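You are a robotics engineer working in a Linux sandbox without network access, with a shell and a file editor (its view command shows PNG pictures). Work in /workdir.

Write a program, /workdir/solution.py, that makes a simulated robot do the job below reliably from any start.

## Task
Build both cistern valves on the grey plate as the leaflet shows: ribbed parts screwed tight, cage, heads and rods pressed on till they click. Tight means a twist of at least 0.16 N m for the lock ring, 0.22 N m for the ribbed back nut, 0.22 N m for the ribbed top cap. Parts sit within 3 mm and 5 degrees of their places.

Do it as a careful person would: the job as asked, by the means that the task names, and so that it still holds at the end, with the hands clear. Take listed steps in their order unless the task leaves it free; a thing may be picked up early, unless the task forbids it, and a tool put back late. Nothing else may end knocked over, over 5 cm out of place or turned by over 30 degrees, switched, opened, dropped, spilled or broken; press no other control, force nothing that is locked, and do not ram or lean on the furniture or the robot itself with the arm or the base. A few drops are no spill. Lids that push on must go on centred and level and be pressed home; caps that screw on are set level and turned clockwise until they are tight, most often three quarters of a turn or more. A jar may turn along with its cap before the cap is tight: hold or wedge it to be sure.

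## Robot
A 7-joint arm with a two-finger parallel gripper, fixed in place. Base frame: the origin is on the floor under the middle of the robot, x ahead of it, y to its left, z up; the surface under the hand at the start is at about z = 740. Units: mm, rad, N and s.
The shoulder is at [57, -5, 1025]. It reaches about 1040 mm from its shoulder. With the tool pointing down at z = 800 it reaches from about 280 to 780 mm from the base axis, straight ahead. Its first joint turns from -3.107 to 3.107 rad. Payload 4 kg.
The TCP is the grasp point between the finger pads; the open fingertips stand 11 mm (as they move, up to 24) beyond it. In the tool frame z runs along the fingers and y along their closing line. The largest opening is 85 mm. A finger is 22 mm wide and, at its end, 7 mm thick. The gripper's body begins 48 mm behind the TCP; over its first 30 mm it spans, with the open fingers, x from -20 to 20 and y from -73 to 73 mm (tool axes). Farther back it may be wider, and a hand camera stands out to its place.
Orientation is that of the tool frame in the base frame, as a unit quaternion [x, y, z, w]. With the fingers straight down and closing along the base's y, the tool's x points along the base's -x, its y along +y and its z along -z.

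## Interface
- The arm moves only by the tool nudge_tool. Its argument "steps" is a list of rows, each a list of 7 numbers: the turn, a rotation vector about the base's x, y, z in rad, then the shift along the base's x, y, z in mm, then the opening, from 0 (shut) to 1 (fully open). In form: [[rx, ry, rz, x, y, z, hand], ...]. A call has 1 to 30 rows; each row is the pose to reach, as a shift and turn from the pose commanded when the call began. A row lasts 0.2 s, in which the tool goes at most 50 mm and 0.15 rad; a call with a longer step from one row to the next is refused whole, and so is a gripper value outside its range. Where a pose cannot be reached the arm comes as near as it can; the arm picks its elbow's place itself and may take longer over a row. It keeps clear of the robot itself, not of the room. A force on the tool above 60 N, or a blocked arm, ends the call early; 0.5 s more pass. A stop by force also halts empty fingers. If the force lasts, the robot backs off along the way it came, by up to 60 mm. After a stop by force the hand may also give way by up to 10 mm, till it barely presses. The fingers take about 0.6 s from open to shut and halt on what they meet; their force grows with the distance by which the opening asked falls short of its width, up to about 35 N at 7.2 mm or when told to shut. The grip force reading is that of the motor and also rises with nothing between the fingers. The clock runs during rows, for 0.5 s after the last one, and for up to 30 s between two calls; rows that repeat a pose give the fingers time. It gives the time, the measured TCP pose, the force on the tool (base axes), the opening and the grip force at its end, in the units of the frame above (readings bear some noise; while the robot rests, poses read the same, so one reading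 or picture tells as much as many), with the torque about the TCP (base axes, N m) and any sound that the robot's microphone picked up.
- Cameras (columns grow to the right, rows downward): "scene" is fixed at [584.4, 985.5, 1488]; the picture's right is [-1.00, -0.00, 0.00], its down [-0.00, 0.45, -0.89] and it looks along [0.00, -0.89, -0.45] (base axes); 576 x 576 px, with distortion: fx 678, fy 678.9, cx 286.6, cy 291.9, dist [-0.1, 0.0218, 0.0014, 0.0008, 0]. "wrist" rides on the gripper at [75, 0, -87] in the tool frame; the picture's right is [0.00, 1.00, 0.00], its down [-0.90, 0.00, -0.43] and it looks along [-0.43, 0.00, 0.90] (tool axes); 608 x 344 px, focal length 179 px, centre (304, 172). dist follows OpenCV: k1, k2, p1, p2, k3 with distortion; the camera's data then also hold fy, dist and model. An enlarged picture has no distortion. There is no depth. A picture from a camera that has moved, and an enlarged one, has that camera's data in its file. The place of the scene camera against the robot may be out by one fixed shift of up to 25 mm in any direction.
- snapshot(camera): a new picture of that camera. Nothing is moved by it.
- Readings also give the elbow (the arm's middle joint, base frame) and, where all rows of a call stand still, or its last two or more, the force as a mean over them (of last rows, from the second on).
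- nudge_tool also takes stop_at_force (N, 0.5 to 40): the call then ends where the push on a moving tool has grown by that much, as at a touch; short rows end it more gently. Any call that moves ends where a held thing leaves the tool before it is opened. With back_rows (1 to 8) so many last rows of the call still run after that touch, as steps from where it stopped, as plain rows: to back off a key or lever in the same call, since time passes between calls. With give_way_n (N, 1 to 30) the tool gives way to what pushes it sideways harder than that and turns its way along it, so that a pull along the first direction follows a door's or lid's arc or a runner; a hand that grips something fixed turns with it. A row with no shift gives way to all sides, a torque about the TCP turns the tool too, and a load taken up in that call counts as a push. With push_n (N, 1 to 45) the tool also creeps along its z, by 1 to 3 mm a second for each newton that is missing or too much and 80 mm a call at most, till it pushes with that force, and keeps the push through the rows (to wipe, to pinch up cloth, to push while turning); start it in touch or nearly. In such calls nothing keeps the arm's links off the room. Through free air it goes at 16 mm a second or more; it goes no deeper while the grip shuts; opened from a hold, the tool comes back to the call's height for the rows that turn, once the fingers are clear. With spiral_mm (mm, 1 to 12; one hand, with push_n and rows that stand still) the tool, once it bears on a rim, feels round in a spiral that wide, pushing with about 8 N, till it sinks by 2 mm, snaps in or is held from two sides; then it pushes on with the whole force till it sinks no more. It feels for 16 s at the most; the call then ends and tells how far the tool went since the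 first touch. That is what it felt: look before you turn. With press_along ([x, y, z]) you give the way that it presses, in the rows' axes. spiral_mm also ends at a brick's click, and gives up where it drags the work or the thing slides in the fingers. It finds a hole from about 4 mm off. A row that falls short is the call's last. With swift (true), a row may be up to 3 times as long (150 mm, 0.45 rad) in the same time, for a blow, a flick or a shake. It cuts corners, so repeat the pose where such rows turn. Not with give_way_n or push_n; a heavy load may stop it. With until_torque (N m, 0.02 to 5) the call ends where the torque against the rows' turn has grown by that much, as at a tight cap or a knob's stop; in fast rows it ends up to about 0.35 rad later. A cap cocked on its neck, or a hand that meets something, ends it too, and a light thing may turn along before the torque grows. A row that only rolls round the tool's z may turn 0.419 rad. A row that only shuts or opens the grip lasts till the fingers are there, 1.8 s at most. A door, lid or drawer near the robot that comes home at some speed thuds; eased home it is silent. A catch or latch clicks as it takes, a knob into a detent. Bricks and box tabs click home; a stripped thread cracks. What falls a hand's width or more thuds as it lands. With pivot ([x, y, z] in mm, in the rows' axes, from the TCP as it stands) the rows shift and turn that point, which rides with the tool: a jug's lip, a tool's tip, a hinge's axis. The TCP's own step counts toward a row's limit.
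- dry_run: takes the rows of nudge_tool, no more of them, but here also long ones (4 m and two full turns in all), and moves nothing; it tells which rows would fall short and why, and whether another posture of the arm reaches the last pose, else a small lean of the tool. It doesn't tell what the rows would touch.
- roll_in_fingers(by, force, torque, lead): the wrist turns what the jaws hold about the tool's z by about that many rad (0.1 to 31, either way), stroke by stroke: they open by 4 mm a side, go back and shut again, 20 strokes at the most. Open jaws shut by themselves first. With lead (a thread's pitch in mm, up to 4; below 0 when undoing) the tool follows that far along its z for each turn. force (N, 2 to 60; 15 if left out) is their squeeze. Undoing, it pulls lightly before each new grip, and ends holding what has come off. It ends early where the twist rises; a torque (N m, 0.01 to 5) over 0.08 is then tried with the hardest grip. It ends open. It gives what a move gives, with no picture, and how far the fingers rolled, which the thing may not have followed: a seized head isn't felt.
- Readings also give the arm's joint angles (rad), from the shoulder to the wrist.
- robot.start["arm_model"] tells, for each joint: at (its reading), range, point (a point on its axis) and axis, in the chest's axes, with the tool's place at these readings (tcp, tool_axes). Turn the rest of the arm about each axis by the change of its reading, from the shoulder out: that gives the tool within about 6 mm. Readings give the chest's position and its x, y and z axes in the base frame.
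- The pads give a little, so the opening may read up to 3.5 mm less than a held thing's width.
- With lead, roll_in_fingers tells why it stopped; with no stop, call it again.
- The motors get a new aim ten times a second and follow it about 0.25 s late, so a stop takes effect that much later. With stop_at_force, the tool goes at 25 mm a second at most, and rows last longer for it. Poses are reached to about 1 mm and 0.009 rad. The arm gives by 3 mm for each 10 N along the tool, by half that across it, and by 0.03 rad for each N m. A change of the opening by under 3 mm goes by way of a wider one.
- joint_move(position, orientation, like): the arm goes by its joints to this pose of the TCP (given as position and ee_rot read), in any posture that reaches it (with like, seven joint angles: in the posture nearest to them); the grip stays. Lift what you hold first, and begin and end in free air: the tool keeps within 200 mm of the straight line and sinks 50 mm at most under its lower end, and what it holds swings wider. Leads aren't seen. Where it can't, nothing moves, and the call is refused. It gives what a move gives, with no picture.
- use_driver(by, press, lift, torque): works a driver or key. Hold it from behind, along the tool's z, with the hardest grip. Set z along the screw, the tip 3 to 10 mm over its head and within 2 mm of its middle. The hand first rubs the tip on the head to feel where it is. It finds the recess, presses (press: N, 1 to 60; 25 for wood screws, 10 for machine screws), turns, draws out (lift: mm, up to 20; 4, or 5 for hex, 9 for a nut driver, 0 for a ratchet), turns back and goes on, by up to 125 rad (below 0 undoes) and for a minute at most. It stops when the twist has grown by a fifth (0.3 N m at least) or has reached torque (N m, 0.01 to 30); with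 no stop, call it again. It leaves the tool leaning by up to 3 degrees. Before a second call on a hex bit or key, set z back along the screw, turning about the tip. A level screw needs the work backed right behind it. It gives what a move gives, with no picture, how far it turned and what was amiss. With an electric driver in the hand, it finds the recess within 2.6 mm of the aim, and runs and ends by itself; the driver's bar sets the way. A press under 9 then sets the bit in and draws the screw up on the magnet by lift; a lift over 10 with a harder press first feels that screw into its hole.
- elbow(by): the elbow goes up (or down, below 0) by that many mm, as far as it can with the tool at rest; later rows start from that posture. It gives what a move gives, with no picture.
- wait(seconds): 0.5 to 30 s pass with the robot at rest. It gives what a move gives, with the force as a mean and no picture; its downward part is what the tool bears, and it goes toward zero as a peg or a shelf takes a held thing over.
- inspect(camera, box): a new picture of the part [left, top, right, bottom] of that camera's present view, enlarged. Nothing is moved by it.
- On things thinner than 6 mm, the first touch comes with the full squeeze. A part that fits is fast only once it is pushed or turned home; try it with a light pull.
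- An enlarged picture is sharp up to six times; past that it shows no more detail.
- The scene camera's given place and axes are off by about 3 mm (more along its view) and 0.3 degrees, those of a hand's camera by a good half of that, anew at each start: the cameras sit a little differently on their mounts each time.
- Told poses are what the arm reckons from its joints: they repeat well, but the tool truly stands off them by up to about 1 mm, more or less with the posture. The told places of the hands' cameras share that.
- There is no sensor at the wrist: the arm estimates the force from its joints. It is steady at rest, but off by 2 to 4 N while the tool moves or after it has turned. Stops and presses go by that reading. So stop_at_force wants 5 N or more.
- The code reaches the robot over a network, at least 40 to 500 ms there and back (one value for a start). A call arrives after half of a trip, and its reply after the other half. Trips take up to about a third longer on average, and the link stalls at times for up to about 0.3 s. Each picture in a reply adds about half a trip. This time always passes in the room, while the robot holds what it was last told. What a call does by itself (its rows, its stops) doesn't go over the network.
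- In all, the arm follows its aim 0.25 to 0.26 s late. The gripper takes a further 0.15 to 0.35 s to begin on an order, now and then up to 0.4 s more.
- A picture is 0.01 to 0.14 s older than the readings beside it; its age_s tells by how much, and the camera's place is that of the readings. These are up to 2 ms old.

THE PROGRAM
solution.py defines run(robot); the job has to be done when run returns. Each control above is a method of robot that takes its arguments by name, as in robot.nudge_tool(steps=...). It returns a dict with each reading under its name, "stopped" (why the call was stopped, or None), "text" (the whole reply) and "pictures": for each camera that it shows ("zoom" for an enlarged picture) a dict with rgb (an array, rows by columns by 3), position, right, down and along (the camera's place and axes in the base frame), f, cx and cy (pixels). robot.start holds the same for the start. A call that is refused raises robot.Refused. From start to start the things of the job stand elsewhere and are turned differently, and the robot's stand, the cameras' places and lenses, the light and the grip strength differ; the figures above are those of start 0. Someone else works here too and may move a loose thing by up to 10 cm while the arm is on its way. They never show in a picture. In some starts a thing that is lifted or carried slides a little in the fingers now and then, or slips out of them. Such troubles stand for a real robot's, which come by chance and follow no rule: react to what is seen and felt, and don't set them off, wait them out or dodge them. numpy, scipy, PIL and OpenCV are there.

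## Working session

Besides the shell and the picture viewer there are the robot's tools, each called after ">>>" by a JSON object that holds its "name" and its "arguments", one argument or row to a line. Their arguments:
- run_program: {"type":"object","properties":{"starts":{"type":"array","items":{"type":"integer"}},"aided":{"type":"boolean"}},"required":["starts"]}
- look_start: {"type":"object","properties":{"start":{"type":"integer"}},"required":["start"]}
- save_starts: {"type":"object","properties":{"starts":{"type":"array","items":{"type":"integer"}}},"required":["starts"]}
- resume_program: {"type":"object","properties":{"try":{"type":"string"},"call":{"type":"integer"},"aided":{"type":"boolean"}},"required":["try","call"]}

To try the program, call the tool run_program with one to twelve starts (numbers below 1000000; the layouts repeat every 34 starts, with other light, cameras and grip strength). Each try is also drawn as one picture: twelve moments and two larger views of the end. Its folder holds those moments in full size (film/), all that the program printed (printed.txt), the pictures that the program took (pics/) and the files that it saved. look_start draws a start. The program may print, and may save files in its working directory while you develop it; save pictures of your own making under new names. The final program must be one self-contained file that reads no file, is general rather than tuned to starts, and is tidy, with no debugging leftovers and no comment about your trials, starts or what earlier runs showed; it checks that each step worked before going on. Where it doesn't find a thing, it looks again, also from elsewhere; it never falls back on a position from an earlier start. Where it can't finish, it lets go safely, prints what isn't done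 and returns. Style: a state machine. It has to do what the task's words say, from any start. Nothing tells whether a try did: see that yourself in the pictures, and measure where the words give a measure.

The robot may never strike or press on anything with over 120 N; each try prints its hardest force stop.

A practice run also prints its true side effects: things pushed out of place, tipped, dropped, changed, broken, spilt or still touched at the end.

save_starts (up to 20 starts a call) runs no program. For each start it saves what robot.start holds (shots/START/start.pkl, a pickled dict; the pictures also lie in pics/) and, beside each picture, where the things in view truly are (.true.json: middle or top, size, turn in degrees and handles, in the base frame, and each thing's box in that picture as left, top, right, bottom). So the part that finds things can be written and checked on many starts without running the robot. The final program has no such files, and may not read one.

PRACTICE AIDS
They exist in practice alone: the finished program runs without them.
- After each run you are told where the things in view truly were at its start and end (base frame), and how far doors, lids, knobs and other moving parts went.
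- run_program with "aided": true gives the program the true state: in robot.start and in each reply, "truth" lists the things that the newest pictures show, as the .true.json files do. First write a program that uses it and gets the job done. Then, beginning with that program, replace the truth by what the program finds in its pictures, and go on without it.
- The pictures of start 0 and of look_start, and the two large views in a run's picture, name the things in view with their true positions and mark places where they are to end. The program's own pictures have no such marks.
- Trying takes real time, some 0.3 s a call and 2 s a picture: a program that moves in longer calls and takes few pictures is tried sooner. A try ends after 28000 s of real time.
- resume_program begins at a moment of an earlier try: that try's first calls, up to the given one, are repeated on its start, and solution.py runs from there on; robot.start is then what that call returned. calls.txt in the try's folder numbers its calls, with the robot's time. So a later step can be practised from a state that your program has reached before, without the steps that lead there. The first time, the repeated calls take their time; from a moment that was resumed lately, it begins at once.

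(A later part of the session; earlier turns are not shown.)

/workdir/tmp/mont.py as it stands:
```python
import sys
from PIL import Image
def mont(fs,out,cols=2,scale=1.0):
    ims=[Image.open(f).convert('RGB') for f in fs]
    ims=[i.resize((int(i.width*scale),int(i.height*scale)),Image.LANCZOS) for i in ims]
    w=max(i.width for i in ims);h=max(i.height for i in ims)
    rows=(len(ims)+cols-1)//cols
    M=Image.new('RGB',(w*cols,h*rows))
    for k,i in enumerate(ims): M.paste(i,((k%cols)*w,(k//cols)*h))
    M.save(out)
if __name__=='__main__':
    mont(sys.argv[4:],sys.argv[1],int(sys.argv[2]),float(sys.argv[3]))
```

>>> {"name": "run_program", "arguments": {
  "starts": [53,38,35,49,42,45,41],
  "aided": true
}}

```text
start 53: the program ran to its end; ended at 2953 s after 1235 calls; force stops 0; side effects: none; picture: runs/033_start53/film.png
truly, at the start (base frame, mm): flush seal middle [686.0, 25.0, 747.0], turned -28.0 degrees; overflow pipe middle [896.0, -43.0, 807.0], turned 133.0 degrees; weight ring middle [484.0, -208.0, 746.0], turned 57.0 degrees; yellow float middle [645.0, -109.0, 758.0], turned 72.0 degrees; rubber washer middle [506.0, -572.0, 744.0], turned -64.0 degrees; blue float middle [285.0, -398.0, 764.0], turned -153.0 degrees; inlet filter middle [178.0, -502.0, 758.0], turned 37.0 degrees; diaphragm plug middle [394.0, -205.0, 751.0], turned 17.0 degrees; valve cage middle [718.0, -179.0, 796.0], turned 68.0 degrees; lock ring middle [684.0, -349.0, 749.0], turned 5.0 degrees; rod head middle [776.0, -282.0, 758.0], turned -72.0 degrees; green push rod middle [280.0, -662.0, 768.0], turned 8.0 degrees; orange push rod middle [566.0, -432.0, 768.0], turned -29.0 degrees; ribbed back nut middle [529.0, -481.0, 748.0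], turned -175.0 degrees; inlet head middle [170.0, -442.0, 764.0], turned -19.0 degrees; ribbed top cap middle [316.0, -500.0, 748.0], turned 38.0 degrees
truly, at the end (base frame, mm): overflow pipe middle [565.0, -283.0, 843.0], turned 8.0 degrees; weight ring middle [565.0, -282.0, 786.0], turned 93.0 degrees; yellow float middle [564.0, -283.0, 810.0], turned 43.0 degrees; blue float middle [491.0, -357.0, 809.0], turned -125.0 degrees; diaphragm plug middle [491.0, -357.0, 906.0], turned -130.0 degrees; valve cage middle [566.0, -283.0, 820.0], turned 130.0 degrees; lock ring middle [566.0, -283.0, 870.0], turned 84.0 degrees; rod head middle [565.0, -283.0, 915.0], turned -135.0 degrees; green push rod middle [575.0, -273.0, 949.0], turned -172.0 degrees; orange push rod middle [555.0, -292.0, 949.0], turned 50.0 degrees; ribbed back nut middle [491.0, -357.0, 777.0], turned 62.0 degrees; inlet head middle [491.0, -357.0, 882.0], turned 62.0 degrees; ribbed top cap middle [491.0, -357.0, 900.0], turned -98.0 degrees
Both valves are built.

start 38: the program ran to its end; ended at 2921 s after 1284 calls; force stops 0; side effects: cv head on the floor; picture: runs/033_start38/film.png
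truly, at the start (base frame, mm): flush seal middle [692.0, -86.0, 747.0], turned 115.0 degrees; overflow pipe middle [536.0, -427.0, 807.0], turned -172.0 degrees; weight ring middle [357.0, -151.0, 746.0], turned -86.0 degrees; yellow float middle [425.0, -533.0, 758.0], turned 62.0 degrees; rubber washer middle [188.0, -582.0, 744.0], turned 113.0 degrees; blue float middle [104.0, -400.0, 764.0], turned -116.0 degrees; inlet filter middle [179.0, -783.0, 758.0], turned 35.0 degrees; diaphragm plug middle [323.0, -309.0, 751.0], turned 29.0 degrees; valve cage middle [497.0, -269.0, 796.0], turned 55.0 degrees; lock ring middle [402.0, -245.0, 749.0], turned -151.0 degrees; rod head middle [527.0, -162.0, 758.0], turned -113.0 degrees; green push rod middle [150.0, -638.0, 768.0], turned -139.0 degrees; orange push rod middle [7.0, -498.0, 768.0], turned -18.0 degrees; ribbed back nut middle [203.0, -340.0, 748.0], turned 5.0 degrees; inlet head middle [255.0, -496.0, 764.0], turned 9.0 degrees; ribbed top cap middle [306.0, -579.0, 748.0], turned 58.0 degrees
truly, at the end (base frame, mm): overflow pipe middle [389.0, -389.0, 843.0], turned 21.0 degrees; blue float middle [315.0, -464.0, 809.0], turned -93.0 degrees; diaphragm plug middle [314.0, -464.0, 906.0], turned -26.0 degrees; valve cage middle [389.0, -389.0, 820.0], turned 56.0 degrees; lock ring middle [389.0, -389.0, 870.0], turned -66.0 degrees; green push rod middle [150.0, -638.0, 768.0], turned -139.0 degrees; orange push rod middle [7.0, -498.0, 768.0], turned -18.0 degrees; inlet head middle [314.0, -463.0, 882.0], turned -36.0 degrees; ribbed top cap middle [314.0, -463.0, 900.0], turned 48.0 degrees; leaflet middle [589.0, -646.0, 873.0], turned -132.0 degrees
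Stopped, since the step SEARCH keeps failing. Not done: rod head, green push rod, orange push rod.

start 35: the program ran to its end; ended at 2749 s after 1071 calls; force stops 0; side effects: cv cage on the floor; picture: runs/033_start35/film.png
truly, at the start (base frame, mm): flush seal middle [176.0, 589.0, 747.0], turned -155.0 degrees; overflow pipe middle [255.0, 683.0, 807.0], turned -69.0 degrees; weight ring middle [33.0, 695.0, 746.0], turned 91.0 degrees; yellow float middle [259.0, 399.0, 758.0], turned -37.0 degrees; rubber washer middle [487.0, 498.0, 744.0], turned -89.0 degrees; blue float middle [462.0, 370.0, 764.0], turned -152.0 degrees; inlet filter middle [404.0, 592.0, 758.0], turned -109.0 degrees; diaphragm plug middle [529.0, 157.0, 751.0], turned 155.0 degrees; valve cage middle [190.0, 460.0, 796.0], turned 157.0 degrees; lock ring middle [202.0, 787.0, 749.0], turned -4.0 degrees; rod head middle [112.0, 852.0, 758.0], turned -154.0 degrees; green push rod middle [426.0, 159.0, 768.0], turned 28.0 degrees; orange push rod middle [351.0, 368.0, 768.0], turned -49.0 degrees; ribbed back nut middle [501.0, 224.0, 748.0], turned -117.0 degrees; inlet head middle [684.0, 232.0, 764.0], turned 68.0 degrees; ribbed top cap middle [624.0, 186.0, 748.0], turned -158.0 degrees
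truly, at the end (base frame, mm): flush seal middle [318.0, 530.0, 779.0], turned -143.0 degrees; overflow pipe middle [318.0, 530.0, 843.0], turned -165.0 degrees; weight ring middle [319.0, 530.0, 786.0], turned 65.0 degrees; yellow float middle [318.0, 530.0, 810.0], turned -77.0 degrees; rubber washer middle [392.0, 456.0, 764.0], turned -58.0 degrees; blue float middle [393.0, 456.0, 809.0], turned 109.0 degrees; diaphragm plug middle [529.0, 157.0, 751.0], turned 155.0 degrees; lock ring middle [202.0, 787.0, 749.0], turned -4.0 degrees; rod head middle [112.0, 852.0, 758.0], turned -154.0 degrees; green push rod middle [426.0, 159.0, 768.0], turned 28.0 degrees; orange push rod middle [351.0, 368.0, 768.0], turned -49.0 degrees; ribbed back nut middle [392.0, 456.0, 777.0], turned -110.0 degrees; inlet head middle [393.0, 455.0, 882.0], turned -114.0 degrees; ribbed top cap middle [624.0, 186.0, 748.0], turned -158.0 degrees; leaflet middle [554.0, 689.0, 873.0], turned -45.0 degrees
Stopped, since the step SEARCH keeps failing. Not done: valve cage, lock ring, diaphragm plug, ribbed top cap, rod head, green push rod, orange push rod.

start 49: the program ran to its end; ended at 1127 s after 457 calls; force stops 0; side effects: none; picture: runs/033_start49/film.png
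truly, at the start (base frame, mm): flush seal middle [463.0, -71.0, 747.0], turned -26.0 degrees; overflow pipe middle [564.0, -19.0, 807.0], turned -43.0 degrees; weight ring middle [709.0, -25.0, 746.0], turned -138.0 degrees; yellow float middle [768.0, -124.0, 758.0], turned -91.0 degrees; rubber washer middle [305.0, -551.0, 744.0], turned -142.0 degrees; blue float middle [687.0, -332.0, 764.0], turned 77.0 degrees; inlet filter middle [298.0, -288.0, 758.0], turned -16.0 degrees; diaphragm plug middle [309.0, -468.0, 751.0], turned -136.0 degrees; valve cage middle [735.0, -262.0, 796.0], turned 48.0 degrees; lock ring middle [912.0, 154.0, 749.0], turned -41.0 degrees; rod head middle [722.0, 90.0, 758.0], turned 61.0 degrees; green push rod middle [335.0, -216.0, 768.0], turned -70.0 degrees; orange push rod middle [157.0, -394.0, 768.0], turned 9.0 degrees; ribbed back nut middle [424.0, -301.0, 748.0], turned -72.0 degrees; inlet head middle [575.0, -389.0, 764.0], turned -34.0 degrees; ribbed top cap middle [373.0, -179.0, 748.0], turned -129.0 degrees
truly, at the end (base frame, mm): flush seal middle [601.0, -177.0, 779.0], turned -33.0 degrees; overflow pipe middle [601.0, -177.0, 844.0], turned -57.0 degrees; weight ring middle [709.0, -25.0, 746.0], turned -138.0 degrees; yellow float middle [768.0, -124.0, 758.0], turned -91.0 degrees; rubber washer middle [526.0, -251.0, 764.0], turned -93.0 degrees; blue float middle [745.0, -309.0, 764.0], turned 105.0 degrees; inlet filter middle [298.0, -288.0, 758.0], turned -16.0 degrees; diaphragm plug middle [309.0, -468.0, 751.0], turned -136.0 degrees; valve cage middle [735.0, -255.0, 796.0], turned 50.0 degrees; lock ring middle [912.0, 154.0, 749.0], turned -41.0 degrees; rod head middle [722.0, 90.0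, 758.0], turned 61.0 degrees; green push rod middle [335.0, -216.0, 768.0], turned -70.0 degrees; orange push rod middle [157.0, -394.0, 768.0], turned 9.0 degrees; ribbed back nut middle [527.0, -251.0, 777.0], turned -100.0 degrees; inlet head middle [575.0, -389.0, 764.0], turned -34.0 degrees; ribbed top cap middle [373.0, -179.0, 748.0], turned -129.0 degrees
Stopped, since the step SHOVE keeps failing. Not done: blue float, weight ring, inlet filter, yellow float, inlet head, valve cage, lock ring, diaphragm plug, ribbed top cap, rod head, green push rod, orange push rod.

start 42: the program ran to its end; ended at 1741 s after 807 calls; force stops 0; side effects: cv bowl on the floor; picture: runs/033_start42/film.png
truly, at the start (base frame, mm): flush seal middle [539.0, 7.0, 747.0], turned -80.0 degrees; overflow pipe middle [598.0, -308.0, 807.0], turned -97.0 degrees; weight ring middle [648.0, -85.0, 746.0], turned -43.0 degrees; yellow float middle [727.0, -181.0, 758.0], turned 164.0 degrees; rubber washer middle [216.0, -398.0, 744.0], turned 6.0 degrees; blue float middle [501.0, -354.0, 764.0], turned -93.0 degrees; inlet filter middle [230.0, -275.0, 758.0], turned -134.0 degrees; diaphragm plug middle [385.0, -228.0, 751.0], turned 67.0 degrees; valve cage middle [790.0, -79.0, 796.0], turned 148.0 degrees; lock ring middle [680.0, -12.0, 749.0], turned -47.0 degrees; rod head middle [664.0, 90.0, 758.0], turned -12.0 degrees; green push rod middle [331.0, -167.0, 768.0], turned -28.0 degrees; orange push rod middle [399.0, -424.0, 768.0], turned 16.0 degrees; ribbed back nut middle [418.0, -318.0, 748.0], turned -82.0 degrees; inlet head middle [304.0, -209.0, 764.0], turned 158.0 degrees; ribbed top cap middle [278.0, -338.0, 748.0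], turned -35.0 degrees
truly, at the end (base frame, mm): flush seal middle [601.0, -177.0, 779.0], turned -100.0 degrees; overflow pipe middle [601.0, -176.0, 843.0], turned -88.0 degrees; weight ring middle [602.0, -177.0, 786.0], turned -78.0 degrees; yellow float middle [601.0, -177.0, 810.0], turned 81.0 degrees; rubber washer middle [526.0, -251.0, 764.0], turned 40.0 degrees; blue float middle [527.0, -251.0, 809.0], turned -84.0 degrees; inlet filter middle [527.0, -251.0, 869.0], turned -135.0 degrees; diaphragm plug middle [385.0, -228.0, 751.0], turned 67.0 degrees; valve cage middle [790.0, -79.0, 796.0], turned 148.0 degrees; lock ring middle [680.0, -12.0, 749.0], turned -47.0 degrees; rod head middle [664.0, 90.0, 758.0], turned -12.0 degrees; green push rod middle [338.0, -147.0, 746.0], turned -19.0 degrees; orange push rod middle [399.0, -424.0, 768.0], turned 16.0 degrees; ribbed back nut middle [527.0, -251.0, 777.0], turned -76.0 degrees; ribbed top cap middle [278.0, -338.0, 748.0], turned -35.0 degrees; leaflet middle [765.0, -400.0, 873.0], turned -137.0 degrees
Stopped, since the step SEARCH keeps failing. Not done: inlet head, valve cage, lock ring, diaphragm plug, ribbed top cap, rod head, green push rod, orange push rod.

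start 45: the program ran to its end; ended at 228 s after 116 calls; force stops 0; side effects: none; picture: runs/033_start45/film.png
truly, at the start (base frame, mm): flush seal middle [703.0, -248.0, 747.0], turned -130.0 degrees; overflow pipe middle [600.0, -270.0, 807.0], turned 95.0 degrees; weight ring middle [655.0, -338.0, 746.0], turned -135.0 degrees; yellow float middle [369.0, -480.0, 758.0], turned -16.0 degrees; rubber washer middle [579.0, -577.0, 744.0], turned -163.0 degrees; blue float middle [277.0, -614.0, 764.0], turned -133.0 degrees; inlet filter middle [444.0, -556.0, 758.0], turned 0.0 degrees; diaphragm plug middle [248.0, -493.0, 751.0], turned -167.0 degrees; valve cage middle [664.0, -48.0, 796.0], turned 113.0 degrees; lock ring middle [583.0, -136.0, 749.0], turned -31.0 degrees; rod head middle [784.0, -36.0, 758.0], turned 98.0 degrees; green push rod middle [441.0, -700.0, 768.0], turned 104.0 degrees; orange push rod middle [296.0, -454.0, 768.0], turned 29.0 degrees; ribbed back nut middle [425.0, -303.0, 748.0], turned -129.0 degrees; inlet head middle [173.0, -695.0, 764.0], turned -109.0 degrees; ribbed top cap middle [352.0, -375.0, 748.0], turned 155.0 degrees
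truly, at the end (base frame, mm): flush seal middle [703.0, -248.0, 747.0], turned -130.0 degrees; overflow pipe middle [600.0, -270.0, 807.0], turned 95.0 degrees; weight ring middle [655.0, -338.0, 746.0], turned -135.0 degrees; yellow float middle [369.0, -480.0, 758.0], turned -16.0 degrees; rubber washer middle [491.0, -428.0, 776.0], turned -165.0 degrees; blue float middle [277.0, -614.0, 764.0], turned -133.0 degrees; inlet filter middle [444.0, -556.0, 758.0], turned 0.0 degrees; diaphragm plug middle [248.0, -493.0, 751.0], turned -167.0 degrees; valve cage middle [664.0, -48.0, 796.0], turned 113.0 degrees; lock ring middle [583.0, -136.0, 749.0], turned -31.0 degrees; rod head middle [784.0, -36.0, 758.0], turned 98.0 degrees; green push rod middle [441.0, -700.0, 768.0], turned 104.0 degrees; orange push rod middle [296.0, -454.0, 768.0], turned 29.0 degrees; ribbed back nut middle [425.0, -303.0, 748.0], turned -129.0 degrees; inlet head middle [173.0, -695.0, 764.0], turned -109.0 degrees; ribbed top cap middle [352.0, -375.0, 748.0], turned 155.0 degrees
Stopped, since the step APPROACH keeps failing. Not done: rubber washer, flush seal, ribbed back nut, overflow pipe, blue float, weight ring, inlet filter, yellow float, inlet head, valve cage, lock ring, diaphragm plug, ribbed top cap, rod head, green push rod, orange push rod.

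start 41: the program ran to its end; ended at 2461 s after 1157 calls; force stops 0; side effects: none; picture: runs/033_start41/film.png
truly, at the start (base frame, mm): flush seal middle [453.0, -213.0, 747.0], turned 63.0 degrees; overflow pipe middle [717.0, -193.0, 807.0], turned 79.0 degrees; weight ring middle [504.0, -119.0, 746.0], turned -10.0 degrees; yellow float middle [893.0, -82.0, 758.0], turned 77.0 degrees; rubber washer middle [371.0, -199.0, 744.0], turned -138.0 degrees; blue float middle [678.0, -378.0, 764.0], turned -169.0 degrees; inlet filter middle [515.0, -566.0, 758.0], turned -24.0 degrees; diaphragm plug middle [453.0, -397.0, 751.0], turned 78.0 degrees; valve cage middle [609.0, -39.0, 796.0], turned -58.0 degrees; lock ring middle [707.0, 39.0, 749.0], turned 18.0 degrees; rod head middle [824.0, -38.0, 758.0], turned -136.0 degrees; green push rod middle [765.0, -234.0, 768.0], turned 65.0 degrees; orange push rod middle [363.0, -283.0, 768.0], turned -66.0 degrees; ribbed back nut middle [224.0, -534.0, 748.0], turned 34.0 degrees; inlet head middle [503.0, -442.0, 764.0], turned -91.0 degrees; ribbed top cap middle [335.0, -453.0, 748.0], turned 43.0 degrees
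truly, at the end (base frame, mm): overflow pipe middle [601.0, -247.0, 843.0], turned 70.0 degrees; weight ring middle [601.0, -248.0, 786.0], turned -27.0 degrees; yellow float middle [601.0, -247.0, 810.0], turned 26.0 degrees; rubber washer middle [527.0, -321.0, 764.0], turned -130.0 degrees; blue float middle [527.0, -322.0, 809.0], turned 173.0 degrees; diaphragm plug middle [526.0, -323.0, 906.0], turned 9.0 degrees; valve cage middle [601.0, -248.0, 820.0], turned 32.0 degrees; lock ring middle [601.0, -248.0, 870.0], turned 99.0 degrees; rod head middle [601.0, -247.0, 915.0], turned -135.0 degrees; green push rod middle [610.0, -238.0, 949.0], turned 57.0 degrees; orange push rod middle [591.0, -257.0, 949.0], turned 23.0 degrees; ribbed back nut middle [527.0, -322.0, 777.0], turned 59.0 degrees; inlet head middle [527.0, -322.0, 882.0], turned 41.0 degrees; ribbed top cap middle [527.0, -322.0, 900.0], turned -8.0 degrees
Both valves are built.
```

```bash
cd /workdir; tmp/S 033_start45 38 75 170 | cut -c1-150 | uniq; tmp/L 033_start45 46 62 200; python3 tmp/mont.py /tmp/m.png 3 1 $(ls runs/033_start45/v00[4-6]*.jpg | sed -n '4,9p')
```

```text
39 cal [-2.18 -1.01 -2.34] [0.1 0.03 0.03] [566.06 -353.46 740. ] [491.78 -427.56 740. ] 104.92 {'flush': ([565.69, -353.45, 740. ]), 'fill': ([490.31
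39 == CHOOSE None 1 clicks 0 real 79
39 == APPROACH rubber washer 1 clicks 0 real 79
39 hold 9.06 ((0.0, 50), 0.2999999999999998, ([-0.84, 1.19, 0. , 0.77, 0. , 0.88, 0. ]))
43 loose rubber washer 0.71 [3.88 -1.3 0. ] TRUE d [0.5 0.3 0.5] foot 0 yaw -163 tilt 0
43 == PICK rubber washer 1 clicks 0 real 90
45 loose rubber washer 0.72 [0.34 0.14 0. ] TRUE d [0.8 0.4 0.5] foot 0 yaw -163 tilt 0
47 gripped rubber washer TRUE d [0.3 0. -0.5] foot 0 yaw -162 tilt 0
48 == CARRY rubber washer 1 clicks 0 real 95
50 == LINE_UP rubber washer 1 clicks 0 real 99
51 held rubber washer 0.67 [0.06 -0.87 -0.38] TRUE d [1.1 0.3 0.2] foot 156 yaw -161 tilt 1
52 == INSERT rubber washer 1 clicks 0 real 102
53 insert foot 67.78 low 65.95
53 == RELEASE rubber washer 1 clicks 0 real 106
54 == CHECK rubber washer 1 clicks 0 real 108
60 check rubber washer 0.37 [-0.03 -0.6 13.92] TRUE d [0.7 -0.2 2.4] foot 27 yaw -165 tilt 16
60 == APPROACH rubber washer 2 clicks 0 real 116
60 hold 16.96 ((0.0, 50), 0.6999999999999997, ([-1.13, 0.94, 0. , 1.47, -0.95, 0.9 , 2.14]))
64 loose rubber washer 0.41 [-0.35 0.1 0. ] TRUE d [0.4 -0.1 2.4] foot 27 yaw -165 tilt 16
64 == PICK rubber washer 2 clicks 0 real 123
66 loose rubber washer 0.00 [0.71 1.33 0. ] TRUE d [1.1 1.3 2.4] foot 27 yaw -165 tilt 16
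66 == APPROACH rubber washer 3 clicks 0 real 125
66 hold 16.96 ((0.0, 50), 0.6999999999999997, ([-1.13, 0.94, 0. , 1.47, -0.95, 0.9 , 2.14]))
70 loose rubber washer 0.42 [0.02 -0.11 0. ] TRUE d [0.4 -0.2 2.4] foot 27 yaw -165 tilt 16
70 == PICK rubber washer 3 clicks 0 real 131
72 loose rubber washer 0.00 [1.09 -0.16 0. ] TRUE d [1.5 -0.3 2.4] foot 27 yaw -165 tilt 16
72 == APPROACH rubber washer 4 clicks 0 real 134
72 hold 16.96 ((0.0, 50), 0.6999999999999997, ([-1.13, 0.94, 0. , 1.47, -0.95, 0.9 , 2.14]))
 File "solution.py", line 1893, in run
 job.run()
 ~~~~~~~^^
 File "solution.py", line 1975, in _jrun
 _Jrun(j,setup(j,state) or state)
 ~~~~~^^^^^^^^^^^^^^^^^^^^^^^^^^^
 File "solution.py", line 1346, in run
 raise Trouble(f"the step {state.name} keeps failing")
<run_path>.Trouble: the step APPROACH keeps failing

46   > nudge {n:1,last:[0,0,0,0,0,0,0.0]} [579.1,-576.8,767.4] F [-0.27,-0.41,-0.1] T [0.14,-0.13,-0.08] w 33.20 34.50 q3,6,7 [-0.01,0.91,0.0] t 98.70  
47 gripped rubber washer TRUE d [ 0.3  0.  -0.5] foot 0 yaw -162 tilt 0
48   > nudge {n:4,last:[0,0,0,0,0,25.0,0.0]} [579.8,-577.0,792.4] F [0.7,-0.7,-0.9] T [0.14,0.08,-0.18] w 33.20 34.60 q3,6,7 [-0.01,0.95,0.0] t 100.20  
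48 == CARRY rubber washer 1 clicks 0 real 95
49   > nudge {n:6,last:[0,0,0,0,0,120,0.0]} [579.4,-576.6,913.2] F [0.3,0.1,-1.2] T [-0.12,0.04,-0.07] w 33.20 35.10 q3,6,7 [0,1.23,0.0] t 102.00  
50   > joint {} [491.3,-427.1,922.7] F [-0.6,-0.5,-1.3] T [0.12,-0.12,0.02] w 33.20 34.70 q3,6,7 [0,0.78,-0.06] t 105.10  
50 == LINE_UP rubber washer 1 clicks 0 real 99
51 held rubber washer 0.67 [ 0.06 -0.87 -0.38] TRUE d [1.1 0.3 0.2] foot 156 yaw -161 tilt 1
52   > nudge {n:4,last:[0,-0,0,-0.6,-0.63,-13.38,0.0]} [491.7,-427.5,908.6] F [-0.2,1.6,-0.3] T [-0.12,-0.02,-0.07] w 33.20 34.50 q3,6,7 [0,0.74,-0.06] t 107.20  
52 == INSERT rubber washer 1 clicks 0 real 102
53   > nudge {saf:7,n:26,last:[0,0,0,0,0,-74.12,0.0]} [490.9,-427.7,834.8] F [1.6,-0.7,-0.8] T [-0.05,0.24,-0.08] w 33.20 34.40 q3,6,7 [0.01,0.56,-0.06] t 113.00  
53 insert foot 67.78 low 65.95
53 == RELEASE rubber washer 1 clicks 0 real 106
54   > nudge {n:1,last:[0,0,0,0,0,0,0.54]} [490.9,-427.7,834.9] F [1.63,-0.4,-0.6] T [-0.15,0.26,-0.02] w 45.90 0.10 q3,6,7 [0.01,0.56,-0.06] t 114.20  
54 == CHECK rubber washer 1 clicks 0 real 108
55   > nudge {n:5,last:[0,0,0,0,0,90,0.54]} [490.5,-427.8,925.2] F [-0.6,-2.8,1.2] T [0.36,0.02,0.02] w 45.90 0.00 q3,6,7 [0.01,0.78,-0.05] t 115.80  
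56   > joint {} [491.5,-427.6,925.1] F [-0.8,-3.5,-0.9] T [0.4,-0.02,-0.18] w 45.90 0.00 q3,6,7 [0.02,1.31,-0.05] t 118.10  
57   > nudge {n:1,last:[0,0,0,0,0,0,1.0]} [491.5,-427.6,925.1] F [-0.73,-3.24,-1.01] T [0.42,-0.01,-0.17] w 84.90 0.00 q3,6,7 [0.02,1.31,-0.05] t 119.20  
59   > joint {} [492.0,-427.3,924.9] F [-0.7,-1.3,-0.5] T [0.01,0.04,-0.11] w 84.90 0.10 q3,6,7 [-0.01,1.31,1.94] t 125.90  
60 check rubber washer 0.37 [-0.03 -0.6  13.92] TRUE d [ 0.7 -0.2  2.4] foot 27 yaw -165 tilt 16
60 check rubber washer 0.37 [-0.03 -0.6  13.92] TRUE d [ 0.7 -0.2  2.4] foot 27 yaw -165 tilt 16
60 == APPROACH rubber washer 2 clicks 0 real 116
60 hold 16.96 ((0,50),0.6999999999999997,array([-1.13, 0.94, 0.  , 1.47,-0.95, 0.9 , 2.14]))
61   > joint {} [484.9,-430.8,912.9] F [1.0,0.3,0.7] T [-0.2,0.13,0.15] w 84.90 0.00 q3,6,7 [-0.03,1.05,1.91] t 130.90  
62   > nudge {n:1,last:[0,0,0,0,0,0,0.59]} [484.9,-430.8,912.9] F [0.85,0.5,0.74] T [-0.16,0.13,0.15] w 49.90 0.00 q3,6,7 [-0.03,1.05,1.91] t 132.30  
```

View /tmp/m.png

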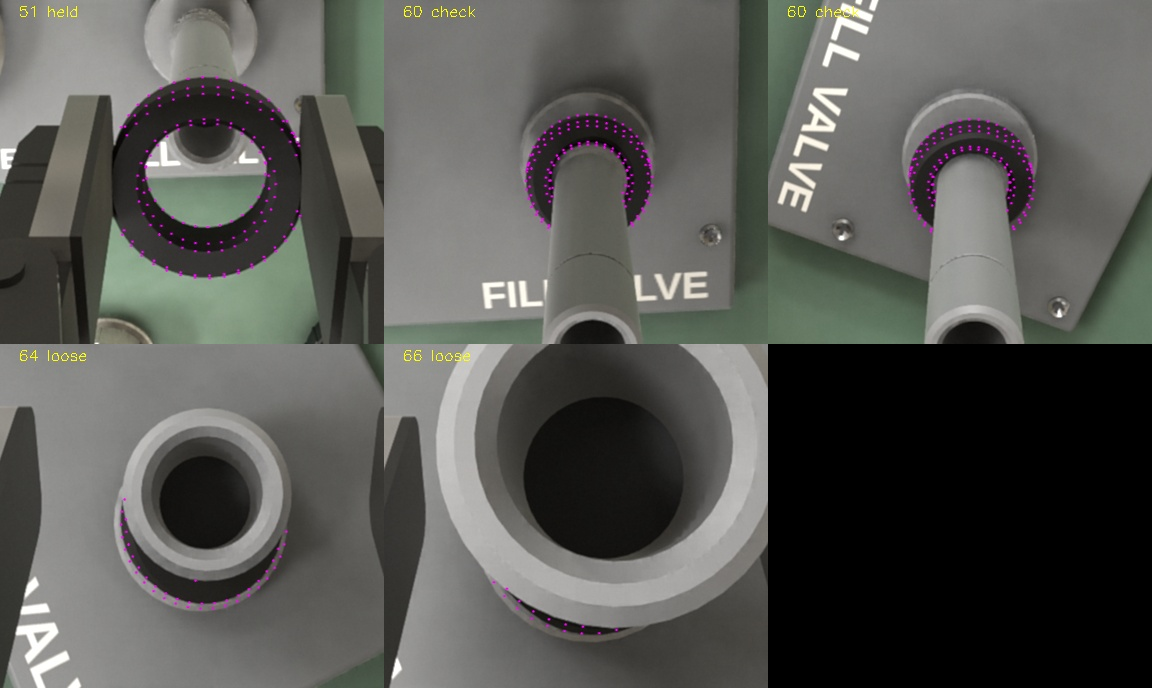

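```bash
cd /workdir && for s in 38 35 42 49 53 41; do echo "#### $s"; tmp/E 033_start$s | grep -v '^ \|^$\|CHOOSE\|RECOVER\|== SEARCH\|== APPROACH\|Traceback\|twist\|eased\|TIGHTEN\|REFUSED\|LINE_UP' | sed -e 's/ foot -*[0-9]* yaw -*[0-9]*//' -e 's/\(tumbled [a-z ]*\)\[[^]]*\] /\1/' -e 's/\(INJECT\).*/\1/' -e 's/REL.* T/T/' | awk '!/tumbled/ || ($0 !~ /0\.00 T.*tilt 0$/ && $0 !~ / 0\.[0-2][0-9] [0-9.]* T/)' | cut -c1-90 | uniq | sed -e 's/\.0,/,/g' -e 's/\.0\]/]/' | tr '\n' ';' | sed 's/;[0-9]* INJECT;/\n I /g'; echo; done
```

```text
#### 38
73 INJECT;81 dropped flush seal T[692, -86, 747] tilt 0
 I 312 dropped overflow pipe T[462, -514, 758] tilt 93;344 tumbled overflow pipe 0.69 93.64 T[0.6 0.3 0.5] tilt 93
 I 408 dropped weight ring T[357, -151, 746] tilt 0
 I 477 dropped inlet filter T[168, -792, 745] tilt 90;509 tumbled inlet filter 0.60 90.36 T[0.4 -0.4 -0.2] tilt 90;509 == SHOVE inlet filter 1 c0;525 tumbled inlet filter 0.60 89.86 T[0.2 -0.5 0.2] tilt 90;535 == SET_DOWN inlet filter 1 c0;549 tumbled inlet filter 0.78 0.00 T[0.5 -0.6 0.5] tilt 180;629 dropped valve cage T[497, -270, 796] tilt 0
 I 678 dropped valve cage T[542, -352, 770] tilt 90;710 tumbled valve cage 0.52 89.92 T[0.3 -0. 0.1] tilt 90
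 I 863 dropped ribbed top cap T[317, -576, 748] tilt 0
 I 1035 dropped rod head T[-648, 2559, 25] tilt 90;<run_path>.Trouble: the step SEARCH keeps failing;1284 END;
#### 35
68 INJECT;77 dropped flush seal T[226, 582, 747] tilt 0;119 dropped flush seal T[227, 581, 747] tilt 0
 I 314 dropped overflow pipe T[301, 750, 758] tilt 93;341 tumbled overflow pipe 0.79 93.60 T[1.3 -0.6 0.7] tilt 93;351 == SET_DOWN overflow pipe 1 c0;357 dropped overflow pipe T[817, 17, 757] tilt 94;384 tumbled overflow pipe 0.74 94.14 T[0.5 -0.7 0.1] tilt 94;393 == SET_DOWN overflow pipe 2 c0;406 tumbled overflow pipe 0.50 82.75 T[2.3 0.9 -1.8] tilt 94;463 tumbled overflow pipe 0.74 93.61 T[0.6 -0.1 -0.3] tilt 93;479 == RELEASE overflow pipe 2 c0;480 == CHECK overflow pipe 2 c0;502 dropped blue float T[568, 206, 764] tilt 90;534 tumbled blue float 0.76 90.12 T[1.4 -0.9 0.1] tilt 90;547 dropped blue float T[566, 131, 764] tilt 90;574 tumbled blue float 0.77 90.02 T[0.6 -0.1 -0.2] tilt 90;582 == SET_DOWN blue float 1 c0;596 tumbled blue float 0.77 0.00 T[0.6 -1.1 0. ] tilt 180
 I 700 dropped inlet head T[560, 223, 764] tilt 180;727 tumbled inlet head 0.64 179.90 T[0.6 -0. 0.5] tilt 180;736 == SET_DOWN inlet head 1 c0;750 tumbled inlet head 0.63 81.41 T[1. -0.6 0.3] tilt 84
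 I 794 dropped valve cage T[216, 394, 30] tilt 90;<run_path>.Trouble: the step SEARCH keeps failing;1019 END;
#### 42
81 blocked flush seal T[-0.6 0.4 -0.4] tilt 5;88 blocked flush seal T[-0.7 0.6 -0.2] tilt 5
 I 384 dropped inlet filter T[291, -308, 745] tilt 90;416 tumbled inlet filter 0.55 89.84 T[0.1 -0.1 0.3] tilt 90;416 == SHOVE inlet filter 1 c0;431 tumbled inlet filter 0.57 89.86 T[0.1 0.1 0.6] tilt 90
 I 470 dropped yellow float T[605, -79, 763] tilt 90;502 tumbled yellow float 0.53 90.02 T[-0.2 0.5 0.4] tilt 90
 I 545 dropped inlet head T[910, -423, 17] tilt 83;582 tumbled inlet head 0.34 85.44 T[-458.8 -404.5 750.3] tilt 83;609 tumbled green push rod 0.64 84.97 T[-0.3 0.4 -0. ] tilt 85;780 tumbled inlet head 0.34 85.52 T[-461.4 -394.2 749.4] tilt 83;<run_path>.Trouble: the step SEARCH keeps failing;807 END;
#### 49
97 INJECT;105 dropped ribbed back nut T[424, -301, 748] tilt 0
 I 304 dropped blue float T[724, -318, 764] tilt 90;338 tumbled blue float 0.67 90.46 T[0.4 0.5 -0. ] tilt 90;338 == SHOVE blue float 1 c0;356 tumbled blue float 0.65 90.00 T[0.6 0.1 -0.2] tilt 90;356 == SHOVE blue float 2 c0;389 tumbled blue float 0.60 89.96 T[0.8 -0. -0.2] tilt 90;389 == SHOVE blue float 3 c0;422 tumbled blue float 0.60 90.05 T[0.6 0.1 0.3] tilt 90;422 == SHOVE blue float 4 c0;455 tumbled blue float 0.61 90.08 T[0.7 -0. 0. ] tilt 90;<run_path>.Trouble: the step SHOVE keeps failing;457 END;
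#### 53
73 INJECT;82 dropped flush seal T[701, -4, 747] tilt 0
 I 156 dropped ribbed back nut T[523, -676, 748] tilt 0
 I 344 dropped overflow pipe T[1020, -32, 758] tilt 93;376 tumbled overflow pipe 0.73 93.22 T[-0.1 0.5 0.6] tilt 93;398 == SET_DOWN overflow pipe 1 c0;411 tumbled overflow pipe 0.70 93.54 T[-0.6 -0.4 0.1] tilt 93
 I 531 dropped inlet filter T[192, -492, 745] tilt 90;569 tumbled inlet filter 0.60 89.85 T[0. -0.3 0.3] tilt 90;569 == SHOVE inlet filter 1 c0;583 tumbled inlet filter 0.62 89.84 T[-0.5 -0.2 0.3] tilt 90
 I 646 dropped inlet head T[161, -472, 757] tilt 83;678 tumbled inlet head 0.68 83.32 T[-0. 0.1 0. ] tilt 83
 I 832 dropped diaphragm plug T[394, -205, 751] tilt 0;879 blocked diaphragm plug T[-0.5 0.5 -0.9] tilt 1
 I 999 dropped rod head T[688, -327, 764] tilt 70;1031 tumbled rod head 0.69 70.17 T[-0.4 0.1 -0.1] tilt 70;1075 == ALIGN rod head 1 c3;1081 == CHECK rod head 3 c3
 I 1104 dropped green push rod T[311, -606, 746] tilt 85;1136 tumbled green push rod 0.65 85.66 T[-0.2 0.2 -0. ] tilt 85
 I 1175 dropped orange push rod T[566, -432, 768] tilt 0;1234 END;
#### 41
69 INJECT;77 dropped flush seal T[453, -213, 747] tilt 0
 I 291 dropped blue float T[678, -377, 764] tilt 0
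 I 382 dropped inlet filter T[498, -640, 745] tilt 90;411 tumbled inlet filter 0.58 89.94 T[0.2 0.4 0.3] tilt 90;411 == SHOVE inlet filter 1 c0;431 tumbled inlet filter 0.58 89.78 T[0.6 0.2 0.8] tilt 90;441 == SET_DOWN inlet filter 1 c0;468 dropped inlet filter T[290, -505, 745] tilt 90;496 tumbled inlet filter 0.55 89.78 T[0.2 0.4 0. ] tilt 90
 I 562 dropped inlet head T[594, -527, 757] tilt 84;591 tumbled inlet head 0.55 78.84 T[0.4 0.5 -0.5] tilt 84
 I 656 dropped lock ring T[707, 43, 749] tilt 0
 I 793 dropped diaphragm plug T[453, -395, 751] tilt 0
 I 862 dropped ribbed top cap T[338, -405, 748] tilt 0;905 blocked ribbed top cap T[-0.1 0.4 0.8] tilt 1
 I 1039 dropped rod head T[839, -22, 758] tilt 0;1156 END;
```

```bash
cd /workdir && tmp/L 033_start35 341 355 190 | grep -v 'tumbled\|==' ; echo; tmp/L 033_start35 494 500 190 | grep -v '=='; echo; tmp/L 033_start35 534 545 190 | grep -v 'tumbled\|=='; echo;  tmp/L 033_start41 461 466 190 | grep -v 'tumbled\|=='
```

```text
341 hold inf None
341 hold 85.04 ((8.674168675787069,39),0.5398301226619826,array([ 1.41, 1.35, 0.  , 0.47, 0.47, 1.  ,-0.28]))
342   > nudge {n:2,last:[0,0,0,-4.33,-13.31,39.68,1.0]} [270,643.7,984.3] F [3.1,-0.3,-0.2] T [0.3,0.65,0.42] w 84.70 0.10 q3,6,7 [0.01,1.78,2.0] t 842.70  
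343   > joint {} [307.0,770.5,984.4] F [0.4,2.5,-1.9] T [-0.27,-0.04,-0.34] w 84.70 0.00 q3,6,7 [0.06,1.35,-0.08] t 849.70  
344   > nudge {n:1,last:[0,0,0,0,0,0,0.46]} [307.2,770.4,984.5] F [0.34,2.68,-2.11] T [-0.27,-0.04,-0.32] w 39.10 0.00 q3,6,7 [0.06,1.35,-0.08] t 851.50  
345   > nudge {saf:14,n:7,last:[0,0,0,3.58,21.71,-120,0.46]} [310.3,791.9,863.8] F [-0.2,-3.1,2.5] T [0.34,0.15,0.46] w 38.80 0.10 q3,6,7 [0.08,1.14,-0.17] t 857.50  
346 loose overflow pipe 0.79 [-0.37  0.35  0.  ] TRUE d [ 1.  -0.3  0.7] foot -14 yaw 150 tilt 93
347   > nudge {saf:8,n:19,last:[0,0,0,-0.37,0.35,-89.28,0.46]} [310.4,792.1,774.3] F [1.9,2.7,-2.0] T [-0.35,0.11,-0.23] w 38.80 0.10 q3,6,7 [0.05,0.98,-0.26] t 862.60  
348 loose overflow pipe 0.71 [-0.05 -0.04  0.  ] TRUE d [ 0.9 -0.3  0.7] foot -14 yaw 150 tilt 93
349   > nudge {n:1,last:[0,0,0,0,0,0,0.0]} [310.4,792.4,775.0] F [2.23,2.55,-1.82] T [-0.3,0.08,-0.25] w 28.90 32.10 q3,6,7 [0.05,0.98,-0.26] t 864.60  
350 gripped overflow pipe TRUE d [-0.3  0.4  1. ] foot -15 yaw 150 tilt 93
351   > nudge {n:4,last:[0,0,0,0,0,25.0,0.0]} [309.9,792.0,799.8] F [0.5,1.2,-4.7] T [0.07,-0.11,-0.24] w 28.90 31.40 q3,6,7 [0.04,1.02,-0.24] t 866.70  
351 hold 58.56 ((0,46),0.3792963490118386,array([ 0.04, 0.92, 0.  , 1.4 , 0.  , 0.44,-0.  ]))
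352   > nudge {n:14,last:[0,0,0,-11.02,-67.1,292.91,0.0]} [297.9,725.5,1093.4] F [0.4,1.0,-4.0] T [0.06,-0.18,-0.3] w 28.90 31.50 q3,6,7 [0.02,1.5,-0.03] t 871.80  
353   > joint {} [739.1,29.4,1093.5] F [0.2,3.3,-2.7] T [-0.49,-0.11,-0.51] w 0.00 25.30 q3,6,7 [0.02,1.25,0.01] t 877.00 the held thing left the tool; the commanded pose is now the measured
354   > wait {seconds:0.8} [739.1,29.4,1093.5] F [0.21,3.25,-2.67] T [-0.47,-0.05,-0.47] w 0.00 25.70 q3,6,7 [0.02,1.25,0.01] t 878.60  
355   > nudge {n:1,last:[0,0,0,0,0,0,0.49]} [739.1,29.4,1093.6] F [0.03,3.15,-2.54] T [-0.49,-0.12,-0.5] w 42.20 0.00 q3,6,7 [0.02,1.25,0.01] t 880.20  

494   > nudge {n:1,last:[0,0,0,0,0,0,0.0]} [463.3,370.2,791.1] F [1.76,-1.26,0.02] T [0.17,0.24,0.03] w 50.00 31.60 q3,6,7 [-0.03,0.85,-0.02] t 1264.40  
495 gripped blue float TRUE d [-0.2 -0.2  0. ] foot 0 yaw -152 tilt 0
496   > nudge {n:4,last:[0,0,0,0,0,25.0,0.0]} [463.4,369.9,816.8] F [1.8,0.4,-3.1] T [-0.07,0.36,-0.21] w 50.00 31.90 q3,6,7 [-0.03,0.91,-0.02] t 1266.60  
497   > nudge {n:7,last:[0,0,0,0,0,135.0,0.0]} [462.4,369.9,951.3] F [3.0,1.1,-1.7] T [-0.02,0.4,-0.17] w 50.00 31.90 q3,6,7 [-0.04,1.24,-0.02] t 1268.80  
498   > joint {} [393.9,456.7,951.1] F [3.7,0.2,-1.1] T [0.12,0.63,-0.09] w 0.00 26.00 q3,6,7 [-0.01,1.29,-0.01] t 1271.20 the held thing left the tool; the commanded pose is now the measure
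499   > wait {seconds:0.8} [393.9,456.7,951.1] F [3.7,0.2,-1.3] T [0.09,0.64,-0.1] w 0.00 25.70 q3,6,7 [-0.01,1.29,-0.01] t 1272.80  
500   > nudge {n:1,last:[0,0,0,0,0,0,0.73]} [393.9,456.7,951.1] F [3.65,0.45,-1.33] T [0.07,0.62,-0.12] w 61.90 0.10 q3,6,7 [-0.01,1.29,-0.01] t 1274.60  

534 hold 20.93 ((4.8390229356549295,55),0.3977786111007613,array([ 0.62, 0.92, 0.  , 1.43, 0.46, 0.97,-1.04]))
535   > joint {} [550,212.5,867.8] F [1.2,0.8,-2.2] T [-0.15,0.22,-0.13] w 84.70 0.00 q3,6,7 [0.03,1.15,-0.92] t 1366.00  
536   > nudge {n:1,last:[0,0,0,0,0,0,0.65]} [550,212.4,867.9] F [1.24,0.75,-2.14] T [-0.14,0.23,-0.13] w 54.70 0.10 q3,6,7 [0.03,1.15,-0.92] t 1367.60  
537 loose blue float 0.74 [ 0.03 -0.1   0.  ] TRUE d [ 1.5 -1.   0.1] foot 0 yaw -98 tilt 90
538   > nudge {saf:8,n:20,last:[0,0,0,0.03,-0.1,-92.39,0.65]} [549.5,212.1,775.7] F [-0.5,-1.4,1.8] T [0.3,0.04,0.09] w 54.70 0.00 q3,6,7 [0.05,0.96,-1.0] t 1373.00  
539 loose blue float 0.57 [ 0.36 -2.88  0.  ] TRUE d [0.8 0.1 0.1] foot 0 yaw -96 tilt 90
540   > nudge {n:1,last:[0,0,0,0,0,0,0.0]} [550,212.3,776.1] F [-0.93,-1.79,2.8] T [0.23,0.03,0.08] w 48.30 32.00 q3,6,7 [0.05,0.96,-1.0] t 1375.50  
541 gripped blue float TRUE d [ 0.2  0.4 -0.8] foot 0 yaw -99 tilt 90
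542   > nudge {n:4,last:[0,0,0,0,0,25.0,0.0]} [550.3,211.8,800.6] F [-1.8,-0.7,-0.8] T [0.01,-0.25,-0.06] w 47.90 31.10 q3,6,7 [0.05,1.0,-0.98] t 1377.60  
543   > nudge {n:10,last:[0,0,0,0,0,210,0.0]} [550.5,212.2,941.3] F [-0.9,-0.2,2.3] T [0.14,-0.05,-0.02] w 0.00 25.80 q3,6,7 [0.01,1.3,-0.86] t 1380.10 stopped in row 8:the held thing left t
544   > wait {seconds:0.8} [549.6,212.1,938.3] F [-0.32,-0.59,0.82] T [0.18,0,0.04] w 0.00 25.80 q3,6,7 [0.01,1.3,-0.86] t 1381.80  
545   > nudge {n:1,last:[0,0,0,0,0,0,0.73]} [549.5,212.1,938.2] F [-0.25,-0.57,1.17] T [0.18,-0.01,0.02] w 61.90 0.10 q3,6,7 [0.01,1.3,-0.86] t 1383.40  

461 gripped inlet filter TRUE d [-0.3  0.3 -0.5] foot 0 yaw -170 tilt 1
462   > nudge {n:4,last:[0,0,0,0,0,25.0,0.0]} [181.5,-519.7,815.5] F [0.6,0.1,-0.2] T [0.12,0.18,-0.05] w 10.80 28.60 q3,6,7 [0.01,0.88,0.01] t 1020.80  
463   > nudge {n:5,last:[0,0,0,0,0,105.0,0.0]} [181.6,-519.7,921.1] F [1.4,-1.6,1.5] T [0.46,0.29,-0.06] w 10.80 29.40 q3,6,7 [0.03,1.14,0.01] t 1022.40  
464   > joint {} [480.3,-372.8,940.7] F [2.6,2.5,-0.7] T [-0.03,0.26,0.0] w 0.00 23.60 q3,6,7 [-0,1.25,0.04] t 1024.70 the held thing left the tool; the commanded pose is now the measured on
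465   > wait {seconds:0.8} [474.5,-379.2,940.6] F [-1.62,0.06,-0.29] T [0.16,-0.2,-0.13] w 0.00 23.10 q3,6,7 [0,1.25,0.04] t 1026.00  
466   > nudge {n:1,last:[0,0,0,0,0,0,0.27]} [474.5,-379.2,940.7] F [-1.4,0.05,-0.22] T [0.22,-0.18,-0.13] w 22.70 0.10 q3,6,7 [0,1.25,0.04] t 1027.10  
```

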